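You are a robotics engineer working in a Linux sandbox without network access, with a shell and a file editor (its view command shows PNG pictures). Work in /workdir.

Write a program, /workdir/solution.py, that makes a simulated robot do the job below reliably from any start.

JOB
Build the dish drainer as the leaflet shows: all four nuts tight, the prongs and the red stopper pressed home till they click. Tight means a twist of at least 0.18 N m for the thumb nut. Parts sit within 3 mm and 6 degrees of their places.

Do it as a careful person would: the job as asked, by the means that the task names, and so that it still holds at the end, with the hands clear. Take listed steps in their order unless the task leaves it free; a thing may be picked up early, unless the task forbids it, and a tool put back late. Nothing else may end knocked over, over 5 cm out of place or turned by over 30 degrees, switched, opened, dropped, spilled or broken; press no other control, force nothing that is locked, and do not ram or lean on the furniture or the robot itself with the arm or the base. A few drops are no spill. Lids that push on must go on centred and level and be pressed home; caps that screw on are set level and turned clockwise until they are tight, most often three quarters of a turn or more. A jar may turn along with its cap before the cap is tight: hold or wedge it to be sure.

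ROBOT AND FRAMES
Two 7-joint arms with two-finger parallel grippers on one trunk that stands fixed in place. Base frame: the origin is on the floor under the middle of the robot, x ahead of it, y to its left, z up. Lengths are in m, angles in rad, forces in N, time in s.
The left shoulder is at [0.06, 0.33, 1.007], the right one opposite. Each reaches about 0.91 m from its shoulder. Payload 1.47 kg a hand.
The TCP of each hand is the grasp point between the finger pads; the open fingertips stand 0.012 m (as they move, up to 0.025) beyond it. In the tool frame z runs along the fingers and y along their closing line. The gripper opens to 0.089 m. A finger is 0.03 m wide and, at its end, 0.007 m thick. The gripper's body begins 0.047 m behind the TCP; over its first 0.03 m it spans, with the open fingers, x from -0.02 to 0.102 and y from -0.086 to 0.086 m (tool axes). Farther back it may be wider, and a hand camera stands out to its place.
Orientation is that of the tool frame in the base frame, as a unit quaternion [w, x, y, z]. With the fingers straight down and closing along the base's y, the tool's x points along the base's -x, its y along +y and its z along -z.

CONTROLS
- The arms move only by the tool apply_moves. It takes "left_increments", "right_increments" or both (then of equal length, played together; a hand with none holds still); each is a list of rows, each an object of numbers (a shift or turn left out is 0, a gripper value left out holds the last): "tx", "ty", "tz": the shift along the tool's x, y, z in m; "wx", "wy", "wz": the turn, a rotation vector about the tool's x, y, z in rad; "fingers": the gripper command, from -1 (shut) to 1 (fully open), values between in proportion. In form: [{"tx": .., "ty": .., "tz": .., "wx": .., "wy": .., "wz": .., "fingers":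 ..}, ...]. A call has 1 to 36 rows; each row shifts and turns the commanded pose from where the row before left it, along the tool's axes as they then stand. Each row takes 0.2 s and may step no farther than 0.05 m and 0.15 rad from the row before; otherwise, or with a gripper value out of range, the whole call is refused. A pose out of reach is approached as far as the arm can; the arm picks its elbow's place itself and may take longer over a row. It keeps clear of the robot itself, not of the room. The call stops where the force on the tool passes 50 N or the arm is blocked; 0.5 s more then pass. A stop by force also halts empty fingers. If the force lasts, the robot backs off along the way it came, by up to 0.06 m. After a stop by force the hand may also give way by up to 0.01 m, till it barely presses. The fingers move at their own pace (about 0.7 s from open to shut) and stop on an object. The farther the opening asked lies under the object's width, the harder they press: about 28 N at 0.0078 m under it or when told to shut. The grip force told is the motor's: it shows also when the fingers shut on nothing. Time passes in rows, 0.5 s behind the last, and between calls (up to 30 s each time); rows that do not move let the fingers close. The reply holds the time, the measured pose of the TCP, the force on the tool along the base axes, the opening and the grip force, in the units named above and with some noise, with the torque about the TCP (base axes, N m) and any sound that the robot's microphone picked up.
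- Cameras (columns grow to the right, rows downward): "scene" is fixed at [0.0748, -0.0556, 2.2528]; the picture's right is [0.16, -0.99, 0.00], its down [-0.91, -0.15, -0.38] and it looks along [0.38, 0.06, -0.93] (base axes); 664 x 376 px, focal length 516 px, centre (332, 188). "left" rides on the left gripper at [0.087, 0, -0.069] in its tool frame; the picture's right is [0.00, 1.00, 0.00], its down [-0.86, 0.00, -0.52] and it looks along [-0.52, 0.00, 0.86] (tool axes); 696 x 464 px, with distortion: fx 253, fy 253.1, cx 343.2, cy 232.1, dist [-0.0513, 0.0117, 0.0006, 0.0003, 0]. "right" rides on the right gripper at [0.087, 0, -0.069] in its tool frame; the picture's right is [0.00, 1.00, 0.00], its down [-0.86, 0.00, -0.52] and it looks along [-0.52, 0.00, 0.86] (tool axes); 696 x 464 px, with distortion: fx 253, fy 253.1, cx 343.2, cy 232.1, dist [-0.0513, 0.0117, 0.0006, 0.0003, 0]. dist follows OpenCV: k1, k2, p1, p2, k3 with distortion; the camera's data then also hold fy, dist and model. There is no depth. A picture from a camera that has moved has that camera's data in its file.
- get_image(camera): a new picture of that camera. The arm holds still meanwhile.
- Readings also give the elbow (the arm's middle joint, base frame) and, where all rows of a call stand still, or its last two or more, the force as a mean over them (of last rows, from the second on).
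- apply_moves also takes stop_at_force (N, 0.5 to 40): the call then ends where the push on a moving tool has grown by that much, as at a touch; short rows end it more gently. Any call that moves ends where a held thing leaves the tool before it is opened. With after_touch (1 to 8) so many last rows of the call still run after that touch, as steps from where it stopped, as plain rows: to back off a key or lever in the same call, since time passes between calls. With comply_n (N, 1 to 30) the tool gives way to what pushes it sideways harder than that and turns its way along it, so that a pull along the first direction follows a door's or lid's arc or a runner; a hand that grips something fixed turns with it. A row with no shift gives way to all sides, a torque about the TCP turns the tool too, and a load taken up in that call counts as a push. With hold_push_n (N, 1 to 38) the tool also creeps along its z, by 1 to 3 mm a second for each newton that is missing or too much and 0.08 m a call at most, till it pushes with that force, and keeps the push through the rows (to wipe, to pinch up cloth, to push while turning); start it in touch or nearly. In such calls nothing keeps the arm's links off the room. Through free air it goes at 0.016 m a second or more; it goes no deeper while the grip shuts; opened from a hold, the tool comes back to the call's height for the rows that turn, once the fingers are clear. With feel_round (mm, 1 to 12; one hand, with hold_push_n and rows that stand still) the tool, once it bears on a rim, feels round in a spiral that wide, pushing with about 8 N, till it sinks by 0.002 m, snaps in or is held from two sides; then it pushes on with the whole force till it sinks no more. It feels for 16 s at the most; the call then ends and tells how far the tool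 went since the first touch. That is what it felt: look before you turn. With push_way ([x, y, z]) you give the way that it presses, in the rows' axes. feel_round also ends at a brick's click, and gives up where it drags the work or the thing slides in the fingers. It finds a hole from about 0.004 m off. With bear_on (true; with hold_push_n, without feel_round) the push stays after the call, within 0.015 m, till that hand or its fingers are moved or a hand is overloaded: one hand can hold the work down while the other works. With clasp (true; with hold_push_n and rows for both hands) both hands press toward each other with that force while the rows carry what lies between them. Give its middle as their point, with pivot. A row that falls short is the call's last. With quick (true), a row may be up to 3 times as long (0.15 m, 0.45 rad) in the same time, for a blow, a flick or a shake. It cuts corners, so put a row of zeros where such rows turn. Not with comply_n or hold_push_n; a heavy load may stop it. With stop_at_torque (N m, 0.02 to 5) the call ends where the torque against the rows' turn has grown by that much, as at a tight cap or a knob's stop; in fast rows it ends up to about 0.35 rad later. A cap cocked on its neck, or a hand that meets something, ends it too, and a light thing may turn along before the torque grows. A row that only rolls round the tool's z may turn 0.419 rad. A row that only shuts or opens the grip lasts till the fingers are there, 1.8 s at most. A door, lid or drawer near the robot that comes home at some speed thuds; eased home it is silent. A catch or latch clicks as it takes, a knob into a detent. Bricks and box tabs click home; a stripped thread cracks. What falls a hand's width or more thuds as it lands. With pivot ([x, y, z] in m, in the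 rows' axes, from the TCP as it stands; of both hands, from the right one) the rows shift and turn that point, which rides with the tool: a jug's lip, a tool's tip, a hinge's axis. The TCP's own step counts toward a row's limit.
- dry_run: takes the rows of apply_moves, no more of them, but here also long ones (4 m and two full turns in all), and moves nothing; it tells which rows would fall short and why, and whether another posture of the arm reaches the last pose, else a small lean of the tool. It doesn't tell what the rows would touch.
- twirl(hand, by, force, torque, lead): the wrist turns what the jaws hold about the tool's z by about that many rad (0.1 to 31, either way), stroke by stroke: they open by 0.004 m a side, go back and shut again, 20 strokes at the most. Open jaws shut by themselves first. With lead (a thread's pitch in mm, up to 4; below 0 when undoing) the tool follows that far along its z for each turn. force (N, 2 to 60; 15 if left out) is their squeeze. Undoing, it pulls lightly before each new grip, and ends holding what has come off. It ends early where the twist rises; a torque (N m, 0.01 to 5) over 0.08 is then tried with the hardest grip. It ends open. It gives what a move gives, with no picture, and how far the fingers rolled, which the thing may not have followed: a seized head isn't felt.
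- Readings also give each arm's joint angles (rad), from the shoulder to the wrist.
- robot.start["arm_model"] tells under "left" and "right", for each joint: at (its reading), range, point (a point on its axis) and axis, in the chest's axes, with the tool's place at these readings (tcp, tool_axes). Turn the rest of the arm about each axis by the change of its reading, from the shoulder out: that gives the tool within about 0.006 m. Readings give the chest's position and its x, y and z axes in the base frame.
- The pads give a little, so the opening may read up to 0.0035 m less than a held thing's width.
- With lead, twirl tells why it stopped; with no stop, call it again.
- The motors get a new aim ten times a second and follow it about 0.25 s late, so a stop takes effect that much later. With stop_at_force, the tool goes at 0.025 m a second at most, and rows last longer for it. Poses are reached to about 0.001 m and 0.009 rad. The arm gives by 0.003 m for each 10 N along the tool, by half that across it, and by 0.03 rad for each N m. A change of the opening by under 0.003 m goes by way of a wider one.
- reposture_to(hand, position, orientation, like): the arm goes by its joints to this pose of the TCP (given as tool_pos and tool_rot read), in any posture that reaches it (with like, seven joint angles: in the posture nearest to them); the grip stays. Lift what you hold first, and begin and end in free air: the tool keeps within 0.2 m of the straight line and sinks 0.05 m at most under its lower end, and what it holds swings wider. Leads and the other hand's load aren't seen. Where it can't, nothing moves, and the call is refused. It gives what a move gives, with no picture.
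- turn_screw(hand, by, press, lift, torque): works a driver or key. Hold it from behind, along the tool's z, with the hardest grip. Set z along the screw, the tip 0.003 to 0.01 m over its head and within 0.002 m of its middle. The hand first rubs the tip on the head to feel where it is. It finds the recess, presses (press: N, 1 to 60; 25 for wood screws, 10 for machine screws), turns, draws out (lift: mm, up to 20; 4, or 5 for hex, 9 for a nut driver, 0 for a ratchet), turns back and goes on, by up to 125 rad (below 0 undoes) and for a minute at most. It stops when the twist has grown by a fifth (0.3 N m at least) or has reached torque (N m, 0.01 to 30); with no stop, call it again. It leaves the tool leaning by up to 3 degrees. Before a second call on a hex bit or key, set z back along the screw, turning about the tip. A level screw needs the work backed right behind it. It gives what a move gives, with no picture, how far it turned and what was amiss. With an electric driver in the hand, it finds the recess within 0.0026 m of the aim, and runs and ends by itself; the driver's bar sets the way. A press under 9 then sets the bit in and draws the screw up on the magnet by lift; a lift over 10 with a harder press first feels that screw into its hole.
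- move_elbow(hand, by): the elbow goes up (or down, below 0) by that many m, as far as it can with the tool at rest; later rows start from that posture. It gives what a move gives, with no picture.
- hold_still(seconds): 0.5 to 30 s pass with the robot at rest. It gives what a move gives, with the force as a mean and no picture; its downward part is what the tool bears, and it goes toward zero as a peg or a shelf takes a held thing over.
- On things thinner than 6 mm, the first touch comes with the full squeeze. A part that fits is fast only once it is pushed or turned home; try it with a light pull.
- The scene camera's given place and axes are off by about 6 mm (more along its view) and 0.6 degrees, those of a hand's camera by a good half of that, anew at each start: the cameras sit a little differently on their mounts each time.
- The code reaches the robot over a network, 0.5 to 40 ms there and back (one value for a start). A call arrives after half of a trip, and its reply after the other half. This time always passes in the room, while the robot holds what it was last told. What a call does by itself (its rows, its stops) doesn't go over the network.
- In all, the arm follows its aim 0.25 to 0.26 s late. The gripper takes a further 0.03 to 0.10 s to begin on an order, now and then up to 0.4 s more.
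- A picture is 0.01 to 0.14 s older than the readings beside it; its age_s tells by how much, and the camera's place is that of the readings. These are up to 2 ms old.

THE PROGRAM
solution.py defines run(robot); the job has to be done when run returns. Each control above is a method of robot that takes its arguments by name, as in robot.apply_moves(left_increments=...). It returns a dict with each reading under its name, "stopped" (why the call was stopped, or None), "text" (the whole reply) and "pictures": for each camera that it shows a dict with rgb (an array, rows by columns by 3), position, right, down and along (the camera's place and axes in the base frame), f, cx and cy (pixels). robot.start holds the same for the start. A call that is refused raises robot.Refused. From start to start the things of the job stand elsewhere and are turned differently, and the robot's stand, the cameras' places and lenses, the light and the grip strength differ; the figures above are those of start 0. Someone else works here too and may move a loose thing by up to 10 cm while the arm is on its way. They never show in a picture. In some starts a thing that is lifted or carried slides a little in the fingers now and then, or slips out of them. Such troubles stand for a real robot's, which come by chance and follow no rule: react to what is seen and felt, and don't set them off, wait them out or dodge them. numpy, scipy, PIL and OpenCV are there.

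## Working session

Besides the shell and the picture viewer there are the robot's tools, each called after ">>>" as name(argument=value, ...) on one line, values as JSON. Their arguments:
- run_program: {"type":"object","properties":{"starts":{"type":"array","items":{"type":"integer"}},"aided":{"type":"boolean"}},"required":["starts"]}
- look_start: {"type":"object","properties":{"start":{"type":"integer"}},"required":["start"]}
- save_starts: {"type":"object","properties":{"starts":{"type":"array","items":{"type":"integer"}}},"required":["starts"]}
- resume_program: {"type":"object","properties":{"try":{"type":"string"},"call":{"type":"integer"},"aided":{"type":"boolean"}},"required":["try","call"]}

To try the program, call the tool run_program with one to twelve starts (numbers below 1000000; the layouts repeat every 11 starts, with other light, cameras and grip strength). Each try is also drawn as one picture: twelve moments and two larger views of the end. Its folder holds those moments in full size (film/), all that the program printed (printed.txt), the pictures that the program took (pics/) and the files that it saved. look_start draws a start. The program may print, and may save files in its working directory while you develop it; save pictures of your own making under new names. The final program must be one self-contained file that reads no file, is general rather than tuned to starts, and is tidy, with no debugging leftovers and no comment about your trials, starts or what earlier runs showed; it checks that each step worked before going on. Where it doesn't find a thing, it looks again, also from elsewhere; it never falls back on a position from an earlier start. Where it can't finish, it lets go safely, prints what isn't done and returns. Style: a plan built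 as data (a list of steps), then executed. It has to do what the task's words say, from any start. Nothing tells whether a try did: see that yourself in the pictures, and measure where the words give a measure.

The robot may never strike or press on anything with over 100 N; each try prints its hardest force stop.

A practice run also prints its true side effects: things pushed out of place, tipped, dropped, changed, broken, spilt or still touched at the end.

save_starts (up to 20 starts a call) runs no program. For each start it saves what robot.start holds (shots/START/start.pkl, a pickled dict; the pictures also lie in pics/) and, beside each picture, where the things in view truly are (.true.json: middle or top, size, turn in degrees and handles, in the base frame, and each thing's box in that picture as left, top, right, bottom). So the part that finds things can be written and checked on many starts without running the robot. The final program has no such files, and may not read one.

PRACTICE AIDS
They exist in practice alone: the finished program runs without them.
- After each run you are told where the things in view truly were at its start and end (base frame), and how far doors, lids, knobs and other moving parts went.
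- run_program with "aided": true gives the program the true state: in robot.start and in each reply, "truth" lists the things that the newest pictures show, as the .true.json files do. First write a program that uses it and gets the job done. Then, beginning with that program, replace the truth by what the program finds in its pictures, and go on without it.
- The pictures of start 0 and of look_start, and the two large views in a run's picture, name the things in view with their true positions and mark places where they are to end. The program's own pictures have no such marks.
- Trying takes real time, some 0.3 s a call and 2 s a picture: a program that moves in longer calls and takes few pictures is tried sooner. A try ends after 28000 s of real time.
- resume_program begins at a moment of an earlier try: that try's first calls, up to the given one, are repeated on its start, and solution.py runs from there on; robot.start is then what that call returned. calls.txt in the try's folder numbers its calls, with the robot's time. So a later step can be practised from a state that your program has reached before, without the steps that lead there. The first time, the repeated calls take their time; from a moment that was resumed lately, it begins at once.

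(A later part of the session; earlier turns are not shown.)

```bash
cd /workdir; sed -n 980,1440p solution.py
```

```text
            if not missing and all(thing.match for thing in known):
                continue
            lost = [thing for thing in known if not thing.match or thing in nearby]
            for thing in lost:
                thing.match = 0.0
            strangers = []
            for new in self.spot(kind, views, area, missing + len(lost)):
                old = next((thing for thing in known if norm(thing.middle - new.middle) < 12 * MM), None)
                if old:
                    old.adopt(new)
                else:
                    strangers.append(new)
            for new in strangers:
                lost = [thing for thing in lost if not thing.match]
                if missing:
                    self.parts.append(new)
                    missing -= 1
                elif lost:
                    min(lost, key=lambda thing: norm(thing.position - new.position)).adopt(new)
# ---------------------------------------------------------------------------- arms

UPPER_ARM, FOREARM, FOREARM_KINK = 0.298, 0.351, 0.22
WRIST_BEHIND, WRIST_ASIDE = 0.247, 0.076
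WRIST_NEAREST, WRIST_FARTHEST = 0.175, 0.638
ROLL_LIMIT, TWIST_LIMIT, WALL_SPACE = 2.5, 0.35, 0.21
HEAVIEST_PART = 1.6


class Trouble(Exception):
    """A step went wrong in a way that a fresh attempt may mend."""


class Arm:
    """One arm with its gripper and camera. aim is the commanded pose, tool the measured one, wall the y of the wall."""

    def __init__(self, robot, side):
        self.robot, self.side, self.reply = robot, side, robot.start
        self.sign = 1 if side == "left" else -1
        self.shoulder = np.add(robot.start["chest position"], robot.start["arm_model"][side]["point"][0])
        self.rest = tool_pose([0.44, 0.39 * self.sign, TABLE + 0.3], 0.0)
        self.aim, self.wall = self.tool, -np.inf
        self.camera = Camera()
        self.sounds = ""

    def read(self, name):
        return np.array(self.reply[f"{self.side}_{name}"])

    @property
    def tool(self):
        return pose(self.read("tool_pos"), Rotation.from_quat(np.roll(self.read("tool_rot"), -1)).as_rotvec())

    @property
    def opening(self):
        return float(self.read("width"))

    @property
    def clicked(self):
        return "snap" in self.sounds or "click" in self.sounds

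    def holds(self, kind):
        return (kind.height if kind is RAIL else kind.width) - 3.5 * MM < self.opening < kind.width + 2.3 * MM

    def look(self):
        return View(self.robot.get_image(camera=self.side)["pictures"][self.side], self.camera, self.opening)

    def wrist(self, tool):
        """Where the wrist's middle joint is, seen from the shoulder."""
        line = tool[:3, 3] - WRIST_BEHIND * tool[:3, 2] - self.shoulder
        return line - WRIST_ASIDE * unit(line - line @ tool[:3, 2] * tool[:3, 2])

    def bearing(self, tool):
        x, y, _ = self.wrist(tool)
        return np.arctan2(y, x)

    def stretch(self, tool):
        return norm(self.wrist(tool))

    def elbow(self, tool):
        """Where the elbow is, seen from the shoulder."""
        wrist = self.wrist(tool)
        along = min((UPPER_ARM ** 2 + wrist @ wrist - FOREARM ** 2) / (2 * norm(wrist)), UPPER_ARM)
        line = unit(wrist)
        return along * line + np.sqrt(max(UPPER_ARM ** 2 - along ** 2, 0)) * unit(UP - line[2] * line)

    def bend(self, tool):
        """The angle between forearm and tool, below 0 if the wrist is bent backward. Near 0, the arm flails."""
        slope = np.arcsin(unit(self.elbow(tool) - self.wrist(tool))[2]) + FOREARM_KINK
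        along, aside, up = tool[:3, 2] @ (spin(self.bearing(tool)) @ pose(rotvec=(0, slope, 0)))[:3, :3]
        return np.copysign(np.arccos(along), 0.7 * abs(aside) - up)

    def roll(self, tool):
        """About how far the last joint stands from its middle."""
        x, y, _ = (tool[:3, 3] - self.shoulder) @ tool[:3, :3]
        return np.arctan2(y, x)

    def fold(self, tool):
        """How far the elbow stands behind the shoulder."""
        return max(-self.elbow(tool)[:2] @ unit(self.wrist(tool)[:2]), 0)

    def clears_wall(self, tool, spare=0.0):
        """Whether the arm keeps away from what hangs on the wall, even if its folded elbow swings out."""
        outermost = min(self.wrist(tool)[1] - spare, self.elbow(tool)[1] - 0.6 * self.fold(tool))
        return self.shoulder[1] + outermost > self.wall + WALL_SPACE

    def reaches(self, tool):
        return (WRIST_NEAREST < self.stretch(tool) < WRIST_FARTHEST and abs(self.roll(tool)) < ROLL_LIMIT
                and self.sign * (tool[1, 3] + 0.1 * tool[1, 0]) > -0.12 - 0.25 * tool[0, 3]
                and self.sign * self.bearing(tool) > -1.0 and self.bend(tool) > -0.15 and self.clears_wall(tool))

    def at_ease(self, tool):
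        return self.reaches(tool) and self.bend(tool) > 0.2 and self.fold(tool) < 0.09 and self.clears_wall(tool, 0.03)

    def strain(self, tool):
        stretch = self.stretch(tool)
        return (0.1 * self.roll(tool) ** 2 + 30 * max(stretch - 0.6, 0.23 - stretch, 0)
                + 15 * max(0.3 - self.bend(tool), 0))

    def between(self, start, goal, step=0.045):
        """Poses a row apart that lead to goal without winding up the wrist or leaving the arm's reach."""
        ends = []
        for tool in (start, goal):
            swing = unit(np.cross(tool[:3, 2], UP)) * (np.pi - tilt_of(tool))
            yaw, bearing = yaw_of(pose(rotvec=-swing) @ tool), self.bearing(tool)
            ends.append(np.r_[tool[:3, 3] - self.shoulder, swing, bearing + wrap(yaw - bearing)])
        change = ends[1] - ends[0]
        count = int(max(norm(change[:3]) / step, (norm(change[3:6]) + abs(change[6])) / 0.14)) + 1
        nearest = min(norm(ends[0][:2]), norm(ends[1][:2]), 0.28)
        farthest, poses = max(self.stretch(start), self.stretch(goal), WRIST_FARTHEST - 10 * MM), []
        for state in np.linspace(*ends, count + 1)[1:]:
            state[0] = max(state[0], np.sqrt(max(nearest ** 2 - state[1] ** 2, 0)))
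            tool = pose(state[:3] + self.shoulder, state[3:6]) @ tool_pose((0, 0, 0), state[6])
            poses.append(shift(*unit(self.wrist(tool)[:2]) * min(farthest - self.stretch(tool), 0)) @ tool)
        longest = norm(np.diff([tool[:3, 3] for tool in [start] + poses], axis=0)).max()
        return poses if longest < 0.049 else self.between(start, goal, 0.8 * step)

    def send(self, rows, aim, **options):
        """Plays rows that lead to aim, and tells whether they were stopped or fell short."""
        self.reply = self.robot.apply_moves(**{f"{self.side}_increments": rows}, **options)
        self.sounds += str(self.reply.get("heard", ""))
        short = bool(self.reply["stopped"]) or "out of reach" in self.reply["text"]
        self.aim = self.tool if short else aim
        if "left the tool" in str(self.reply["stopped"]) and self.opening < 2 * MM:
            raise Trouble("the load slipped out of the fingers")
        return short

    def follow(self, poses, opening=None, **options):
        for first in range(0, len(poses), 36):
            rows, aim = [], self.aim
            for goal in poses[first:first + 36]:
                change, aim = inverse(aim) @ goal, goal
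                values = np.r_[change[:3, 3], rotvec_of(change)].round(7).tolist()
                rows.append(dict(zip(("tx", "ty", "tz", "wx", "wy", "wz"), values)))
            if opening is not None:
                rows[0].update(fingers_row(opening))
            if self.send(rows, aim, **options):
                return True
        return False

    def go(self, goal, opening=None):
        """Moves through free air."""
        for _ in range(4):
            short = self.follow(self.between(self.aim, goal) + [goal], opening)
            if not short or norm(difference(goal, self.tool) * [1, 1, 1, 0.1, 0.1, 0.1]) < 5 * MM:
                return
            if self.reply["stopped"]:
                break
        raise Trouble(f"the {self.side} arm fell short: {self.reply['stopped'] or 'out of reach'}")

    def settle(self, goal, heights=(5 * MM, 2.5 * MM, 0.0)):
        """Comes down on goal in small steps, each of which takes out most of the remaining error."""
        for height in heights:
            error = difference(shift(z=height) @ goal, self.tool) * [0.8, 0.8, 1, 0.8, 0.8, 0.8]
            self.follow(self.between(self.aim, nudged(self.aim, error)))

    def feel(self, goal, force, step=2 * MM):
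        """Moves slowly toward goal and tells whether something pushed back on the way."""
        return self.follow(self.between(self.aim, goal, step), stop_at_force=force)

    def descend(self, goal):
        """Moves down through air that ought to be free."""
        if self.feel(goal, 8, 10 * MM) and norm(difference(goal, self.tool)[:3]) > 4 * MM:
            raise Trouble(f"the {self.side} hand was stopped on its way down")

    def pull(self, height):
        """Rises gently and tells whether the load came free, with nothing else hanging on it."""
        goal = shift(z=height) @ self.aim
        if all(self.feel(goal, 3.5, 3 * MM) for _ in range(3)):
            return False
        for _ in range(4):
            if self.read("force")[2] > -HEAVIEST_PART:
                return True
            self.send([{}] * 3, self.aim)
        return False

    def twist(self, angle, step=0.4, **options):
        """Rolls the tool clockwise about its own axis and tells whether that was stopped."""
        count = int(abs(angle) / step) + 1
        return self.follow([self.aim @ spin(angle * (row + 1) / count) for row in range(count)], **options)

    def grip(self, opening):
        self.send([fingers_row(opening)], self.aim)

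    def unwind(self):
        """Swings the hand in from the side, rolls it away from its last joint's end and brings it to rest."""
        inward = spin(-self.sign * max(self.sign * self.bearing(self.aim), 0))
        ahead = shift(*self.shoulder) @ inward @ shift(*-self.shoulder) @ self.aim
        self.go(shift(z=self.rest[2, 3] - ahead[2, 3]) @ ahead, FULLY_OPEN)
        self.twist(0.3 * self.sign * self.read("joint angles")[6], 0.14)
        self.go(self.rest)

    def untwist(self):
        """Turns the upper arm back toward the plane of the arm, or the elbow would swing out sideways."""
        joints = self.read("joint angles")
        if abs(joints[2]) < TWIST_LIMIT - 1.2 * self.fold(self.tool):
            return
        joints[[0, 2]] = -self.sign * self.bearing(self.tool), 0.0
        try:
            self.reply = self.robot.reposture_to(hand=self.side, position=self.read("tool_pos").tolist(),
                                                 orientation=self.read("tool_rot").tolist(), like=joints.tolist())
        except self.robot.Refused:
            return
        self.aim = self.tool


def fingers_row(opening):
    return {"fingers": float(np.clip(2 * opening / FULLY_OPEN - 1, -1, 1))}


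# ---------------------------------------------------------------------------- choosing grips and ways

CARRY_HEIGHT = TABLE + 0.125
RELEASE_GAP = 5 * MM
FLUTE = np.pi / 6
Carry = namedtuple("Carry", "cost arm thing grip opening target")


def lattice(corners, spacing):
    """Points on the faces of a block whose corners are ordered as box() orders them."""
    block = corners.reshape(2, 2, 2, 3)
    for axis in range(3):
        count = int(norm(np.diff(block, axis=axis)).max() / spacing) + 2
        block = np.linspace(block.take(0, axis), block.take(1, axis), count, axis=axis)
    surface = np.ones(block.shape[:3], bool)
    surface[1:-1, 1:-1, 1:-1] = False
    return block[surface]


@lru_cache(maxsize=64)
def gripper_points(opening):
    """Points on the fingers, the gripper's body, the camera and the wrist, in tool axes."""
    fingers = finger_blocks(opening)
    body = [box((-38, 38), (-66, 66), (-150, -58)) * MM, box((38, 120), (-25, 25), (-110, -54)) * MM]
    return np.vstack([lattice(block, 4 * MM) for block in fingers[:4]]
                     + [lattice(block, 9 * MM) for block in fingers[4:] + body]
                     + [lattice(box((-50, 50), (-50, 50), (-300, -150)) * MM, 30 * MM)])


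def raised(tool, points):
    """The tool's pose, lifted until these points on it pass over everything that stands on the table."""
    return shift(z=max(0.0, CARRY_HEIGHT - apply(tool, points)[:, 2].min())) @ tool


def backed_off(tool, height):
    """The tool's pose, lifted by height in the plane of the finger pads."""
    way = UP - tool[2, 1] * tool[:3, 1]
    return shift(*height * way / way[2]) @ tool


def best_turn(world, obstacles, arm, kind, frame, grip, opening):
    """Of the turns that leave a part at frame looking the same, the one that suits the grip best, and its cost."""
    best, first = (np.inf, None), 0.0 if kind.period else np.arctan2(-frame[2, 0], frame[2, 1])
    swept = np.vstack([gripper_points(opening), gripper_points(kind.width + 4 * MM)])
    for turn in first + np.arange(0, 2 * np.pi - 0.01, kind.period or np.pi / 12):
        tool = frame @ spin(turn) @ grip
        high = shift(z=CARRY_HEIGHT - frame[2, 3]) @ tool
        from_above = tool[2, 2] < -0.3 and abs(tool[2, 1]) < (0.75 if kind is RAIL else 0.6)
        if from_above and arm.reaches(tool) and arm.reaches(high):
            room = world.room(obstacles, apply(tool, swept))
            cost = (np.inf, 8, 3, 1, 0.3, 0)[room] + max(arm.strain(tool), arm.strain(high))
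            best = min(best, (cost, spin(turn)), key=lambda option: option[0])
    return best


def plan_carry(world, arms, thing, target, obstacles=None):
    """The easiest way for one arm to take a thing to target, or None. grip is the tool's pose in the thing's frame."""
    kind, best = thing.kind, None
    obstacles = world.obstacles([thing]) if obstacles is None else obstacles
    options = [(effort + extra, grip, kind.width + 2 * gap)
               for effort, grip in kind.grips(thing.fallen) for extra, gap in ((0, kind.gap), (1.5, kind.gap / 2))]
    for (effort, grip, opening), arm in product(sorted(options, key=lambda option: option[0]), arms):
        if best and effort > best.cost:
            break
        taking, take = best_turn(world, obstacles, arm, kind, thing.frame, grip, opening)
        if take is None:
            continue
        leaving, leave = best_turn(world, obstacles, arm, kind, target, grip, kind.width + 2 * RELEASE_GAP)
        if leave is not None and (best is None or effort + taking + leaving < best.cost):
            best = Carry(effort + taking + leaving, arm, thing, take @ grip, opening, target @ leave @ inverse(take))
    return best


def free_places(world, thing, near, keep_out=()):
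    """Poses where a thing can stand with room around it, the nearest to the given point first."""
    heights = world.heights([thing])
    taken = ((heights > world.floor + 1 * MM) | (world.table == 0)).astype(np.uint8)
    for corners in keep_out:
        world.paint(taken, corners, 1)
    room = cv2.distanceTransform(1 - taken, cv2.DIST_L2, 3) * world.grid.cell
    spots = box(np.arange(0.25, 0.8, 0.02), np.arange(-0.5, 0.5, 0.02), [TABLE])
    places = []
    for spot in spots[np.argsort(norm(spots[:, :2] - near[:2]))]:
        for yaw in (0, np.pi / 2) if thing.kind.period else (0,):
            place = upright((*spot[:2], world.floor_at(spot) + 4 * MM), yaw)
            spare = world.grid.read(room, apply(place, thing.kind.inside)).min()
            if spare > 30 * MM and all(norm(spot - other[:3, 3]) > 0.05 for other in places):
                places.append(place)
    return places


def plan_move(world, arms, thing, near, keep_out=(), onward=None):
    """A carry that stands a thing on a free place, from which it can be taken to onward if that is given, or None.

    If a fallen thing can't be stood up in one go, it is laid where it can; a rail is left to tip onto its foot."""
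    kind, obstacles, places = thing.kind, world.obstacles([thing]), free_places(world, thing, near, keep_out)[:25]
    stages = [(place, onward) for place in places]
    if thing.fallen:
        lying = Thing(kind, pose(rotvec=(min(tilt_of(thing.frame), 0.76 if kind is RAIL else 1.6), 0, 0)))
        rest = shift(*-lying.middle[:2], -lying.bottom) @ lying.frame
        stages += [(place @ spin(yaw) @ rest, None if kind is RAIL else place)
                   for place in places[:12] for yaw in np.arange(0, 6, kind.period or np.pi / 4)]
    options = []
    for place, goal in stages:
        first = plan_carry(world, arms, thing, place, obstacles)
        second = first and (first if goal is None else plan_carry(world, arms, Thing(kind, place), goal, obstacles))
        if second:
            options.append((first.cost + second.cost, first))
            if options[-1][0] < 8 or len(options) == 12:
                break
    return min(options, key=lambda option: option[0], default=(0, None))[1]


def plan_strokes(world, arm, nut):
    """The longest stroke, in whole flutes, through which the arm can turn a nut: where it starts, and its size."""
    obstacles, points = world.obstacles([nut]), gripper_points(NUT.width + 2 * RELEASE_GAP)
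    centre = nut.position + (4.5 * MM + fingertip(NUT.width)) * UP
    best, run = (0.0, 0), 0
    for yaw in arm.bearing(tool_pose(centre, 0)) + FLUTE * np.arange(-4.5, 5):
        tool = tool_pose(centre, yaw)
        free = arm.reaches(shift(z=0.04) @ tool) and world.room(obstacles, apply(tool, points)) >= 4
        run = run + 1 if free else 0
        if run - 1 > best[1]:
            best = yaw, run - 1
    return tool_pose(centre, best[0]), best[1] * FLUTE


def plan_hoop_grip(world, arms, hoop, busy):
    """An arm, and a grip in the hoop's frame, that has the pads upright on both sides of the hoop's bar."""
    obstacles = world.obstacles([thing for thing in world.parts if thing.kind is HOOP])
    bar, options = shift(z=HOOP.top), []
    for arm, lean in product(arms, HOOP.leans):
        grip = tool_pose((0, 0, 0), 0, lean) @ shift(z=5.5 * MM - fingertip(HOOP.width))
        cost, turn = best_turn(world, obstacles, arm, HOOP, hoop.frame @ bar, grip, HOOP.width + 2 * RELEASE_GAP)
        if turn is not None:
            options.append((cost + 5 * abs(lean) + (arm is not busy), arm, bar @ turn @ grip))
    if not options:
        raise Trouble("no hand can get at the hoop")
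    return min(options, key=lambda option: option[0])[1:]


def within_reach(arms, base, spare):
    """Whether an upright hand reaches every stud and rail of a base at this pose."""
    spots = apply(base, [(x, y, 0.11) for x, y in np.vstack([BASE.studs, BASE.rails])])
    return all(any(arm.stretch(tool_pose(spot, 0)) < WRIST_FARTHEST - spare for arm in arms) for spot in spots)


def plan_drag(world, arms):
    """Where the base has to stand to be within reach, as far as there is room."""
    frame, rim = world.base.frame, BASE.edges[0]
    while not within_reach(arms, frame, 6 * MM):
        nearer = shift(x=-5 * MM) @ frame
        if world.grid.read(world.ground, apply(nearer, rim)).max() > TABLE + 1 * MM \
                or not world.grid.read(world.table, apply(nearer, 0.78 * rim)).all():
            break
        frame = nearer
    return frame


def plan_rim_grip(world, arms, goal, opening):
    """An arm, and a grip on the base's near rim in the base's frame, that can slide the base to goal."""
    obstacles, options = world.obstacles(), []
    out = min(circle(4), key=lambda side: world.base.frame[0, :3] @ side)
    for offset in np.arange(-0.09, 0.1, 0.015):
        point = out * (np.r_[BASE.half, 0] - 1.5 * MM) + offset * np.cross(UP, out) + (11 * MM + fingertip(0.004)) * UP
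        for side in (-1, 1):
            grip = tool_pose(point, np.arctan2(out[1], out[0]) + side * np.pi / 2)
            room = world.room(obstacles, apply(world.base.frame @ grip, gripper_points(opening)))
            options += [(10 * abs(offset) - room, arm, grip) for arm in arms if room
                        and all(arm.reaches(shift(z=0.11) @ frame @ grip) for frame in (world.base.frame, goal))]
    if not options:
        raise Trouble("no hand can get at the base's rim")
    return min(options, key=lambda option: option[0])[1:]


# ---------------------------------------------------------------------------- the work

SURVEY = [(0.38, 0.36, 0.0, 0.35), (0.52, 0.34, 1.5, 0.45), (0.64, 0.33, 0.0, 0.5), (0.55, 0.22, -1.5, 0.2)]
FROM_ABOVE = [(-1.5, 0.1, 0.3), (-0.5, 0.55, 0.3), (0.5, 0.2, 0.3), (1.5, 0.4, 0.3)]
FROM_ASIDE = [(2.2, -0.3, 0.24), (0.75, -0.2, 0.22), (-0.75, -0.2, 0.22), (-2.2, -0.3, 0.24)]
PECKS = np.vstack([np.zeros((2, 3)), 1.5 * MM * circle(6), 3 * MM * circle(10)])
SLIDES = [pose((x * MM, 0, z * MM), (0, turn, 0)) for x in (-7, 0, 7) for z in (-7, 0, 7) for turn in (-0.14, 0, 0.14)]
SLIDE_SPREAD = np.array([5 * MM, 0.7 * MM, 5 * MM, 0.02, 0.1, 0.003])
BASE_FITS = [(0.4 * BASE.spread, (4, 3, 2, 2), 0.8),
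             (np.array([2 * MM, 2 * MM, 2 * MM, 0.01, 0.01, 0.02]), (6, 5, 4, 3, 2, 2), 0.6),
             (2 * BASE.spread, (16, 14, 12, 10) + WIDE_REACHES, BASE.least_match)]
TOUCH_FORCE, WEDGE_TORQUE, WEDGED_LEAN, LEAN_LIMIT = 4, 0.1, 0.027, 0.045
SEATING_TORQUE, TIGHT_TORQUES = 0.1, (0.25, 0.3)


class Builder:
    """Carries out the steps.

    busy is the arm at work, load the thing in its hand, hold that thing's pose in the tool's frame and origin the
    pose it was taken from. doubts are places that need another look, misses those where a thing didn't show."""

    def __init__(self, robot):
        self.arms = [Arm(robot, "left"), Arm(robot, "right")]
        self.world, self.doubts, self.misses = World(), [], []
        self.busy = self.load = self.hold = self.origin = None

    # ------------------------------------------------------------------------ moving

    def bulk(self, arm):
        """Points on the hand and on what it holds, in tool axes."""
        points = gripper_points(round(arm.opening, 2))
        return points if self.load is None else np.vstack([points, apply(self.hold, np.vstack(self.load.kind.pieces))])

    def rise(self, arm):
        lift = raised(arm.aim, self.bulk(arm))[2, 3] - arm.aim[2, 3]
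        if lift > 3 * MM:
            arm.go(shift(z=lift) @ arm.aim if self.load else backed_off(arm.aim, lift))

    def travel(self, arm, goal, opening=None):
        """Goes up and across to above goal, round the leaflet if need be, once the other arm is out of the way."""
        if self.busy not in (arm, None):
            self.travel(self.busy, self.busy.rest)
        self.busy = arm
        points = self.bulk(arm) if opening is None else np.vstack([self.bulk(arm), gripper_points(opening)])
        start, end, obstacles = raised(arm.aim, points), raised(goal, points), self.world.obstacles([self.load])
        for back in np.arange(0, 0.4, 0.05):
            limit = max(start[0, 3], end[0, 3]) - back
            detour = [shift(x=limit - tool[0, 3]) @ tool for tool in (start, end) if tool[0, 3] > limit]
            stops = [start, *detour, end]
            way = [tool for pair in zip(stops, stops[1:]) for tool in arm.between(*pair)]
            rooms = [self.world.room(obstacles, apply(tool, points)) for tool in way]
            if min(rooms) >= min(rooms[0], rooms[-1]):
                break
        self.rise(arm)
        for stop in stops[1:]:
            stride = 3 if max(arm.fold(arm.aim), arm.fold(stop)) > 0.06 else 6
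            for tool in arm.between(arm.aim, stop)[::-stride][::-1]:
                arm.untwist()
```

```bash
cd /workdir; sed -n 1440,1909p solution.py
```

```text
                arm.untwist()
                arm.go(raised(tool, points), opening)
        arm.untwist()

    def withdraw(self):
        if self.busy:
            self.travel(self.busy, self.busy.rest)
        self.busy = None

    # ------------------------------------------------------------------------ looking

    def look_over_table(self, arm):
        views = []
        for x, y, yaw, lean in SURVEY:
            self.travel(arm, tool_pose((x, y * arm.sign, TABLE + 0.33), yaw * arm.sign, lean), FULLY_OPEN)
            views.append(arm.look())
        return views

    def look_around(self, point, sides, arm=None):
        """Pictures of a point from sides given as turn, lean and distance, or from as near as is safe."""
        arm = arm or max(self.arms, key=lambda arm: arm.sign * point[1] + 0.15 * (arm is self.busy))
        obstacles, hand, views = self.world.obstacles(), gripper_points(FULLY_OPEN), []
        for turn, lean, distance in sides:
            tool = tool_pose(point, arm.bearing(tool_pose(point, 0)) + turn * arm.sign, lean)
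            tool = raised(tool @ shift(*-apply(CAMERA_IN_TOOL, (0, -0.25 * distance, distance))), hand)
            retreat = ((0.48, 0.33 * arm.sign, TABLE + 0.2) - tool[:3, 3]) / 12
            for _ in range(12):
                if arm.at_ease(tool) and self.world.room(obstacles, apply(tool, hand)) == len(MARGINS):
                    self.travel(arm, tool, FULLY_OPEN)
                    views.append(arm.look())
                    break
                tool = shift(*retreat) @ tool
        return views

    def find_base(self, views, cameras=()):
        """Searches the views for the base, and calibrates the given cameras on it."""
        options = []
        for thing in sweep(BASE, views, WORK_AREA, TABLE, 4):
            for camera in cameras:
                camera.mount = np.eye(4)
            fit(thing, views, reaches=(8, 8, 6, 6, 4, 3, 2), cameras=cameras)
            options.append((thing, [camera.mount for camera in cameras]))
        base, mounts = max(options, key=lambda option: option[0].match, default=(None, []))
        if base is None or base.match < BASE.least_match:
            raise Trouble("the base wasn't found")
        for camera, mount in zip(cameras, mounts):
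            camera.mount = mount
        self.world.base = base
        self.world.move_base(base.frame)

    def check_base(self, view):
        """Follows the base if it has shifted a little."""
        world = self.world
        hidden_by = [thing for thing in world.parts if thing.seat is not None or thing is self.load]
        best = Thing(BASE, world.base.frame)
        for spread, reaches, enough in BASE_FITS:
            base = fit(Thing(BASE, world.base.frame), [view], spread, None, reaches, hidden_by)
            best = base if base.match > best.match + 0.05 else best
            if best.match > enough:
                world.move_base(upright((*best.position[:2], TABLE), yaw_of(best.frame)))
                return
        world.base.match = 0.0
        raise Trouble("the base isn't where it was")

    def check_load(self, arm, view):
        """Measures how the load sits in the fingers."""
        thing, kind, tool = self.load, self.load.kind, arm.tool
        if not arm.holds(kind):
            raise Trouble(f"the {kind.name} slipped out of the fingers")
        pads, thing.frame = tool @ shift(z=12 * MM), tool @ self.hold
        sighting = fit(Thing(kind, thing.frame), [view], kind.play, pads, (6, 4, 3, 2, 2))
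        if sighting.match < 0.75 and not kind.small:
            guesses = [Thing(kind, pads @ slide @ inverse(pads) @ thing.frame) for slide in SLIDES]
            slid = max((fit(guess, [view], SLIDE_SPREAD, pads, WIDE_REACHES) for guess in guesses),
                       key=lambda option: option.match)
            sighting = slid if slid.match > sighting.match + 0.2 else sighting
        moved, self.hold = norm(sighting.middle - thing.middle), inverse(tool) @ sighting.frame
        thing.frame = sighting.frame
        if sighting.match < 0.4 or kind.small and moved > 3 * MM:
            raise Trouble(f"the {kind.name} slid in the fingers")

    def lose(self, thing):
        """Forgets a thing, so that it is looked for anew."""
        self.world.parts.remove(thing)
        self.doubts.append(np.r_[thing.middle[:2], TABLE])

    def relocate(self, thing, view):
        """Makes sure that a loose thing is still where it was, unless it has proved hard to see there."""
        sighting = sighted(thing, [view])
        if sighting.match > thing.kind.least_match:
            thing.frame = sighting.frame
        elif all(norm(thing.middle - point) > 4 * MM for point in self.misses):
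            self.misses.append(thing.middle)
            self.lose(thing)
            raise Trouble(f"the {thing.kind.name} isn't where it was")

    def confirm(self, things, views):
        """Makes sure that things sit in their seats; looks from more sides before it doubts that."""
        for sides in ([], FROM_ABOVE, FROM_ASIDE):
            for view in self.look_around(things[0].middle, sides)[::-1] or views:
                self.check_base(view)
                things = [thing for thing in things if not shows_seated(thing, view)]
            if not things:
                return
        for thing in things:
            self.lose(thing)
        raise Trouble(f"a {things[0].kind.name} isn't in its place")

    # ------------------------------------------------------------------------ taking and putting

    def pick_up(self, carry):
        """Comes down on a thing in two stages, making sure at each that it is still there, and grips it."""
        arm, thing, world = carry.arm, carry.thing, self.world
        self.travel(arm, backed_off(thing.frame @ carry.grip, 30 * MM), carry.opening)
        self.relocate(thing, arm.look())
        tool = thing.frame @ carry.grip
        over = np.vstack(thing.pieces)[:, 2].max() + 8 * MM - apply(tool, gripper_points(carry.opening))[:, 2].min()
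        arm.descend(backed_off(tool, over))
        self.relocate(thing, arm.look())
        tool = thing.frame @ carry.grip
        arm.settle(backed_off(tool, over - 4 * MM), [0])
        if arm.feel(backed_off(arm.aim, tool[2, 3] - arm.tool[2, 3]), TOUCH_FORCE + 1, 4 * MM) \
                and arm.tool[2, 3] > tool[2, 3] + 3 * MM:
            for finger in finger_blocks(carry.opening)[:2]:
                world.note_bump(apply(arm.tool, finger[:4]))
            self.lose(thing)
            raise Trouble(f"the fingers met something beside the {thing.kind.name}")
        arm.grip(0.0)
        if not arm.holds(thing.kind):
            arm.grip(carry.opening)
            self.lose(thing)
            raise Trouble(f"the fingers missed the {thing.kind.name}")
        self.load, self.hold, self.origin = thing, inverse(arm.tool) @ thing.frame, thing.frame
        self.hold[1, 3] -= (self.hold @ carry.grip)[1, 3]
        if not arm.pull(30 * MM):
            raise Trouble(f"the {thing.kind.name} didn't come free")

    def let_go(self, arm):
        self.load.frame = arm.tool @ self.hold
        arm.grip(self.load.kind.width + 2 * RELEASE_GAP)
        self.load = None

    def set_down(self, arm, place):
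        """Lowers the load on a place; a hoop is worked back into its holder."""
        thing = self.load
        if thing.kind is HOOP:
            place = shift(z=-10 * MM) @ upright(apply(place, 10 * MM * UP), yaw_of(place))
        tool = place @ inverse(self.hold)
        self.travel(arm, tool)
        arm.descend(shift(z=35 * MM) @ tool)
        for offset in PECKS:
            arm.settle(shift(*offset + 25 * MM * UP) @ tool)
            arm.feel(shift(z=-40 * MM) @ arm.aim, TOUCH_FORCE, 3 * MM)
            if thing.kind is not HOOP or arm.tool[2, 3] < tool[2, 3] + 6 * MM:
                break
        self.let_go(arm)
        self.rise(arm)
        thing.examined, thing.match = False, min(thing.match, 0.7)
        if thing.kind is not HOOP and not thing.fallen:
            thing.frame = upright((*thing.position[:2], self.world.floor_at(thing.position)), yaw_of(thing.frame))

    def move_aside(self, thing, near, keep_out=(), onward=None):
        """Puts a thing on a free place, and tells whether there was a way to."""
        carry = plan_move(self.world, self.arms, thing, near, keep_out, onward)
        if carry:
            self.pick_up(carry)
            self.origin = carry.target
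            self.set_down(carry.arm, carry.target)
        return bool(carry)

    def make_way(self, thing, target):
        """Moves a neighbour that keeps the hands from a thing, or else stands the thing where it is handier."""
        world = self.world
        neighbours = [other for other in world.parts if other.seat is None and other.kind is not HOOP
                      and 0 < norm(other.position - thing.position) < 0.2]
        for other in neighbours:
            if not thing.fallen and plan_carry(world, self.arms, thing, target, world.obstacles([thing, other])):
                return self.move_aside(other, other.position, [thing.position + 0.16 * circle(12)])
        return thing.kind is not HOOP and self.move_aside(thing, (thing.position + (0.45, 0, 0)) / 2, onward=target)

    def gather(self, kind):
        """The loose parts of a kind, after a search if there are none and a closer look at any that is unclear."""
        world = self.world
        if not world.loose(kind):
            world.update([view for arm in self.arms for view in self.look_over_table(arm)], WORK_AREA)
        for side in (0, 0.3, -0.3):
            if not world.loose(kind):
                world.update(self.look_around(world.base.position + (0, side, 0), FROM_ABOVE + FROM_ASIDE), WORK_AREA)
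        for thing in world.loose(kind):
            if not thing.examined and (thing.match < kind.sure_match or thing.fallen):
                views = self.look_around(thing.middle, FROM_ASIDE + FROM_ABOVE[:1])
                thing.examined, thing.match = True, 0.0
                world.update(views, around(thing.middle, 0.15), [kind])
        return world.loose(kind)

    def choose(self, kind, seat):
        """Plans to bring a part to its seat: one that already lies there or on the base, or else the handiest."""
        world = self.world
        target = Thing(kind, world.base.frame @ seat)
        for _ in range(5):
            things = self.gather(kind)
            if not things:
                raise Trouble(f"no loose {kind.name} was found")
            things = [thing for thing in things if thing.overlaps(target)] \
                or [thing for thing in things if thing.overlaps(world.base)] or things
            carries = [plan_carry(world, self.arms, thing, target.frame) for thing in things if not thing.fallen]
            if any(carries):
                return min(filter(None, carries), key=lambda carry: carry.cost)
            if not any(self.make_way(thing, target.frame) for thing in things):
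                break
        raise Trouble(f"no hand can bring a {kind.name} to its place")

    def insert(self, arm, seat):
        """Lines the load up over its seat by sight and lowers it by touch; tries close by if it meets the edge."""
        kind, world = self.load.kind, self.world
        mount = Thing(SOCKETS, world.base.frame)

        def goal(height):
            return mount.frame @ shift(z=height) @ seat @ inverse(self.hold)

        def height():
            return (apply(inverse(mount.frame @ seat) @ arm.tool @ self.hold, kind.inside) - kind.inside)[:, 2].max()

        def line_up():
            view = arm.look()
            self.check_load(arm, view)
            self.check_base(view)
            mount.frame = world.base.frame
            if kind is HOOP:
                fit(mount, [view], reaches=(3, 2, 2), hidden_by=[thing for thing in world.parts if thing.kind is HOOP])

        def home():
            return arm.clicked if kind.clicks else height() < kind.slack

        self.travel(arm, goal(0))
        line_up()
        arm.descend(goal(kind.entry + 11 * MM))
        arm.sounds = ""
        for offset in PECKS:
            line_up()
            arm.settle(shift(*offset) @ goal(kind.entry + 3 * MM))
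            if not arm.feel(shift(z=-height() - 14 * MM) @ arm.aim, TOUCH_FORCE):
                raise Trouble(f"the {kind.name} met nothing at its place")
            if kind.press and height() < kind.entry - 2.5 * MM and not home():
                arm.feel(shift(z=-height() - 14 * MM) @ arm.aim, kind.press, 1.5 * MM)
            if home() and height() > 10 * MM:
                self.check_load(arm, arm.look())
            if home() and arm.holds(kind):
                return
            if not arm.pull(kind.entry + 11 * MM - height()):
                break
        raise Trouble(f"the {kind.name} wouldn't go into its place")

    def free_hand(self):
        """After a trouble, puts the load back or else down, and lifts the open hand clear."""
        arm, thing = self.busy, self.load
        if thing and arm.holds(thing.kind):
            place, self.origin = self.origin, None
            if place is not None and arm.pull(20 * MM):
                self.set_down(arm, place)
                return
            arm.feel(shift(z=TABLE - (arm.tool @ self.hold)[2, 3]) @ arm.aim, TOUCH_FORCE, 5 * MM)
        if thing:
            self.let_go(arm)
            self.lose(thing)
        elif arm and arm.read("finger_force") > 5:
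            arm.grip(arm.opening + 2 * RELEASE_GAP)
        if arm:
            self.rise(arm)

    def recover(self):
        """Frees the hand, and looks again wherever something was amiss."""
        world = self.world
        self.free_hand()
        if world.base and not world.base.match:
            self.find_base(self.look_around(world.base.position, FROM_ABOVE + FROM_ASIDE))
        while self.doubts:
            point = self.doubts.pop()
            self.doubts = [other for other in self.doubts if norm(other - point) > 0.1]
            views = self.look_around(point, FROM_ABOVE + FROM_ASIDE)
            world.check_seats(views)
            world.update(views, around(point, 0.3))

    # ------------------------------------------------------------------------ the steps; each passes over what is done

    def survey(self):
        """Looks the table over with both hands, calibrates their cameras on the base and finds the parts."""
        world, views = self.world, []
        if world.parts:
            return
        self.withdraw()
        cameras = [arm.camera for arm in self.arms]
        for arm in self.arms:
            arm.unwind()
        for arm in self.arms:
            views += self.look_over_table(arm)
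            balance_colours(arm.camera, views[-len(SURVEY):])
        self.find_base(views, cameras)
        leaflets = [thing for thing in sweep(LEAFLET, views, WORK_AREA, TABLE, 8) if abs(yaw_of(thing.frame)) < 1]
        if not leaflets:
            raise Trouble("the leaflet wasn't found")
        world.leaflet = fit(leaflets[0], views)
        for arm in self.arms[::-1]:
            views += self.look_around(world.base.position, FROM_ABOVE + FROM_ASIDE, arm)
        fit(world.base, views, reaches=WIDE_REACHES, cameras=cameras)
        for kinds in ([RAIL], PARTS):
            world.parts = []
            world.update(views, WORK_AREA, kinds)
            world.map_table(views)
        for arm in self.arms:
            arm.wall = world.wall

    def draw_near(self):
        """Slides the base nearer by its rim if its far studs are out of an upright hand's reach."""
        world = self.world
        if all(world.seated(seat) and world.seated(seat).tight for seat in SEATS[NUT]) \
                or within_reach(self.arms, world.base.frame, 2 * MM):
            return
        goal = Thing(BASE, plan_drag(world, self.arms))
        if norm(goal.position - world.base.position) < 4 * MM:
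            return
        for thing in [thing for thing in world.parts if thing.seat is None]:
            if max(cv2.pointPolygonTest(goal.footprint, corner.tolist(), True) for corner in thing.footprint) > -0.02:
                if not self.move_aside(thing, thing.position, [goal.footprint]):
                    raise Trouble(f"a {thing.kind.name} is in the base's way")
        opening = 22 * MM
        arm, grip = plan_rim_grip(world, self.arms, goal.frame, opening)
        self.travel(arm, world.base.frame @ grip, opening)
        self.check_base(arm.look())
        arm.descend(shift(z=20 * MM) @ world.base.frame @ grip)
        if arm.feel(world.base.frame @ grip, TOUCH_FORCE + 1, 4 * MM):
            raise Trouble("the fingers met something beside the base's rim")
        arm.grip(0.0)
        arm.feel(shift(*goal.position - world.base.position) @ arm.aim, 15, 5 * MM)
        world.move_base(shift(*(arm.tool[:2, 3] - (world.base.frame @ grip)[:2, 3])) @ world.base.frame)
        arm.grip(opening)
        self.rise(arm)
        self.check_base(arm.look())
        if world.base.position[0] > goal.position[0] + 8 * MM:
            raise Trouble("the base didn't follow the hand")

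    def fit_part(self, kind, seat):
        """Brings a part to its seat. A hoop is left leaning back, which makes room for the fingers at the next one."""
        world = self.world
        if world.seated(seat):
            return
        carry = self.choose(kind, seat)
        turned_seat = inverse(world.base.frame) @ carry.target
        self.pick_up(carry)
        self.insert(carry.arm, turned_seat)
        self.let_go(carry.arm)
        carry.thing.seat = seat
        if kind is HOOP:
            carry.arm.feel(shift(*-13 * MM * world.base.frame[:3, 0]) @ carry.arm.aim, TOUCH_FORCE - 1, 3 * MM)
        self.rise(carry.arm)
        self.confirm([carry.thing], [carry.arm.look()])

    def tighten(self, seat):
        """Runs a nut down stroke by stroke until it bears each of the test torques."""
        world, opening = self.world, NUT.width + 2 * RELEASE_GAP
        nut = world.seated(seat)
        if nut.tight:
            return
        arm = max(self.arms, key=lambda arm: plan_strokes(world, arm, nut)[1] + 0.6 * (arm is self.busy))
        start, stroke = plan_strokes(world, arm, nut)
        if not stroke:
            raise Trouble("no hand has room to turn the nut")
        grip = inverse(nut.frame) @ start
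        self.travel(arm, start, opening)
        self.check_base(arm.look())
        arm.descend(shift(z=28 * MM) @ nut.frame @ grip)
        arm.settle(nut.frame @ grip, np.array([22, 12, 6, 3, 0]) * MM)
        start, turned, tests = arm.aim, 0.0, None
        while tests != []:
            arm.grip(0.0)
            if not arm.holds(NUT) or turned > 20 * np.pi:
                self.lose(nut)
                raise Trouble("the nut doesn't run down its stud")
            before = arm.roll(arm.tool)
            if tests is None:
                tests = list(TIGHT_TORQUES) if arm.twist(stroke, stop_at_torque=SEATING_TORQUE) else None
            else:
                tests = tests[1:] if arm.twist(min(stroke, 2 * FLUTE), 0.04, stop_at_torque=tests[0]) else None
            angle = before - arm.roll(arm.tool)
            turned += angle
            arm.grip(opening)
            if tests != []:
                arm.twist(-angle)
                arm.go(start)
        self.rise(arm)
        self.confirm([nut], [arm.look()])
        nut.tight = True

    def wedge(self, hoop):
        """Stands a hoop upright and turns it between loose fingers till its legs wedge in their wide holes."""
        bar, opening = HOOP.top * UP, HOOP.width + 2 * RELEASE_GAP
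        arm, grip = plan_hoop_grip(self.world, self.arms, hoop, self.busy)
        self.travel(arm, hoop.frame @ grip, opening)
        self.confirm([hoop], [arm.look()])
        if tilt_of(hoop.slant) < WEDGED_LEAN:
            return
        tool = hoop.frame @ grip
        aside = shift(*apply(hoop.frame @ hoop.slant, bar)[:2] - apply(hoop.frame, bar)[:2])
        self.travel(arm, aside @ tool, opening)
        if arm.feel(aside @ tool, TOUCH_FORCE, 5 * MM) and arm.tool[2, 3] > tool[2, 3] + 3 * MM:
            arm.feel(aside @ arm.aim, TOUCH_FORCE)
            raise Trouble("the next hoop leant in the fingers' way")
        arm.follow(arm.between(arm.aim, shift(z=2 * MM) @ tool, 4 * MM), 8 * MM)
        arm.settle(tool, [0])
        centre = shift(*apply(arm.aim @ inverse(grip), bar))
        arm.follow([centre @ spin(angle) @ inverse(centre) @ arm.aim for angle in np.r_[0.04, 0.08:0.23:0.008]],
                   stop_at_torque=WEDGE_TORQUE)
        arm.grip(opening)
        self.rise(arm)
        self.confirm([hoop], [arm.look()])

    def straighten(self, seat):
        hoop = self.world.seated(seat)
        for _ in range(3):
            if tilt_of(hoop.slant) > WEDGED_LEAN:
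                self.wedge(hoop)
        if tilt_of(hoop.slant) > LEAN_LIMIT:
            raise Trouble("the hoop still leans")

    def inspect(self):
        """Makes sure that every part still sits in its place."""
        self.confirm(list(self.world.parts), [])
        if any(tilt_of(self.world.seated(seat).slant) > LEAN_LIMIT for seat in SEATS[HOOP]):
            raise Trouble("a hoop leans")


# ---------------------------------------------------------------------------- the plan

Step = namedtuple("Step", "label action arguments")
ATTEMPTS = 8


def assembly_plan():
    steps = [Step("finding the parts", Builder.survey, ()),
             Step("bringing the base within reach", Builder.draw_near, ())]
    for kind, seats in SEATS.items():
        for number, seat in enumerate(seats, 1):
            name = f"{kind.name} {number} of {len(seats)}"
            steps.append(Step(f"fitting {name}", Builder.fit_part, (kind, seat)))
            if kind is NUT:
                steps.append(Step(f"tightening {name}", Builder.tighten, (seat,)))
    straightening = [Step(f"straightening hoop {number}", Builder.straighten, (seat,))
                     for number, seat in enumerate(SEATS[HOOP], 1)][::-1]
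    return [*steps, *straightening, Step("checking the drainer", Builder.inspect, ()),
            Step("taking the hands away", Builder.withdraw, ())]


def run(robot):
    """Works through the plan; after a trouble it recovers and begins again with the first step that isn't done."""
    builder, plan, troubles = Builder(robot), assembly_plan(), Counter()
    number = 0
    while troubles[number] < ATTEMPTS:
        try:
            builder.recover()
            for number, step in enumerate(plan):
                step.action(builder, *step.arguments)
            print("The dish drainer is built.")
            return
        except (Trouble, robot.Refused) as trouble:
            print(f"Trouble in {plan[number].label}: {trouble}")
            troubles[number] += 1
    for action in (builder.free_hand, builder.free_hand, builder.withdraw):
        with suppress(Trouble, robot.Refused):
            action()
    print("Not done: " + ", ".join(step.label for step in plan[number:]))
```

```bash
cd /workdir; cat dev/t25.py; cat build.sh; ls runs | tail -40; cat runs/024_start209/printed.txt | head -30
```

```text
from env import *
for r in sorted(glob.glob('/workdir/runs/0[12][890]_*/s00*.pkl')+glob.glob('/workdir/runs/0[12][890]_*/s01*.pkl')):
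    run=r.split('/')[-2]
    if run in globals().setdefault('done',set()): continue
    done.add(run); st=int(run.split('start')[1]); B=builder(st); W=world(run,0)
    def spare(f): return max([s for s in range(-90,60) if within_reach(B.arms,f,s*MM)])
    if spare(W.base.frame)>10: continue
    g=plan_drag(W,B.arms); rim=BASE.edges[0]; F=lambda d:shift(x=-d*MM)@W.base.frame
    tray=next((d for d in range(200) if W.grid.read(W.ground,apply(F(d),rim)).max()>TABLE+MM),999)
    edge=next((d for d in range(200) if not W.grid.read(W.table,apply(F(d),.78*rim)).all()),999)
    edge1=next((d for d in range(200) if not W.grid.read(W.table,apply(F(d),rim)).all()),999)
    print(st%11,run,'spare0',spare(W.base.frame),'drag',round((W.base.frame-g)[0,3]*1000),spare(g),'tray',tray,'edge',edge,'flush',edge1,'spare at max',spare(F(min(tray,edge))))
#!/bin/bash
# build.sh [dev files...] : concatenates the sources (and dev extras) into solution.py
cd /workdir; cat src/*.py "$@" > solution.py; python -m py_compile solution.py && wc -l solution.py
018_start183
018_start184
018_start185
018_start186
018_start187
019_start188
019_start189
019_start190
019_start191
019_start192
019_start193
019_start194
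019_start195
019_start196
019_start197
019_start198
020_start132
020_start194
020_start195
020_start199
020_start200
020_start201
020_start202
020_start203
020_start204
020_start207
020_start208
024_start200
024_start209
024_start210
024_start211
024_start212
024_start213
024_start214
024_start215
024_start216
024_start217
024_start218
024_start219
025_start219
Trouble in tightening nut 3 of 4: no hand has room to turn the nut
Trouble in tightening nut 3 of 4: no hand has room to turn the nut
The dish drainer is built.
```

```bash
cd /workdir; cat dev/t12b.py; ls dev; ls shots | head -80 | tr '\n' ' '; cat dev/ed.py
```

```text
from fake import *
for st in sys.argv[1:]:
    t0=time.time(); R,B=simbuilder('018_start'+st); W=B.world
    R.tag='survey'
    for a in B.arms: B.look_over_table(a)
    R.tag='around'
    for a in B.arms[::-1]: B.out.append("c%d"%len(B.look_around(W.base.position,FROM_ABOVE+FROM_ASIDE,a)))
    R.tag='examine'
    for k in (STOPPER,GREEN_CUP,PINK_CUP): B.out.append('v%d'%len(B.look_around(W.loose(k)[0].middle,FROM_ABOVE+FROM_ASIDE)))
    goal=plan_drag(W,B.arms)
    class Stop(Exception): pass
    def cb(v): raise Stop
    B.check_base=cb
    try: B.draw_near()
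    except Stop: W.move_base(goal); B.out.append('drag')
    for s in assembly_plan()[2:-2]:
      try:
        if s.action is Builder.fit_part:
            c=B.choose(*s.arguments); B.pick_up(c); B.set_down(c.arm,c.target,False); c.thing.seat=s.arguments[1]
        elif s.action is Builder.tighten:
            nut=W.seated(*s.arguments); a=max(B.arms,key=lambda arm: plan_strokes(W, arm, nut)[1] + 0.6 * (arm is B.busy)); p,r=plan_strokes(W,a,nut); B.visit(a,p); B.out[-1]+='t%d'%round(r/FLUTE)
        else:
            h=W.seated(*s.arguments); a,g=plan_hoop_grip(W,B.arms,h,B.busy); B.visit(a,h.frame@g); B.out[-1]+=a.side[0]+('%.0f'%(10*g[2,0]) if abs(g[2,0])>.01 else '')
      except (Trouble,AttributeError) as e: B.out.append('FAIL '+str(e))
    print(st,*B.out,*report(R,B),"%ds"%(time.time()-t0),flush=True); print("   W",*B.worst)
arm0.py
c_calib_tracks.py
cal.pkl
cal0.py
cal9.pkl
e1.py
e2.py
e3.py
e4.py
e5.py
e6.py
e7.py
ed.py
env.py
fake.py
fin.py
flake.py
goon.py
harness.py
keys.py
last.py
lay.py
lg.sh
lib0.py
meas.py
meas2.py
mkresume.py
mont.py
pk.py
sets.py
stats.py
t1.py
t10.py
t11.py
t12.py
t12b.py
t13.py
t14.py
t15.py
t16.py
t17.py
t18.py
t19.py
t2.py
t20.py
t21.py
t22.py
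t23.py
t24.py
t25.py
t26.py
t27.py
t28.py
t3.py
t4.py
t5.py
t6.py
t7.py
t8.py
t9.py
un.py
worlds.pkl
x1.py
x2.py
x3.py
0 1 10 11 12 13 14 15 16 17 18 19 2 20 200 21 22 23 24 25 26 27 28 3 30 31 32 33 34 35 36 37 38 39 4 41 42 43 44 45 46 47 48 49 5 50 51 52 53 54 55 56 57 58 59 6 60 61 7 8 9 def sub(path,old,new,count=1):
    path='/workdir/'+path; s=open(path).read()
    assert s.count(old)>=1,('missing',path,old[:70])
    assert count==0 or s.count(old)==count,('ambiguous',path,old[:70],s.count(old))
    open(path,'w').write(s.replace(old,new))
def between(path,start,end,new):
    path='/workdir/'+path; s=open(path).read()
    assert s.count(start)==1,('start',path,start,s.count(start))
    i=s.index(start); j=s.index(end,i+1) if end else len(s)
    open(path,'w').write(s[:i]+new+s[j:])
```

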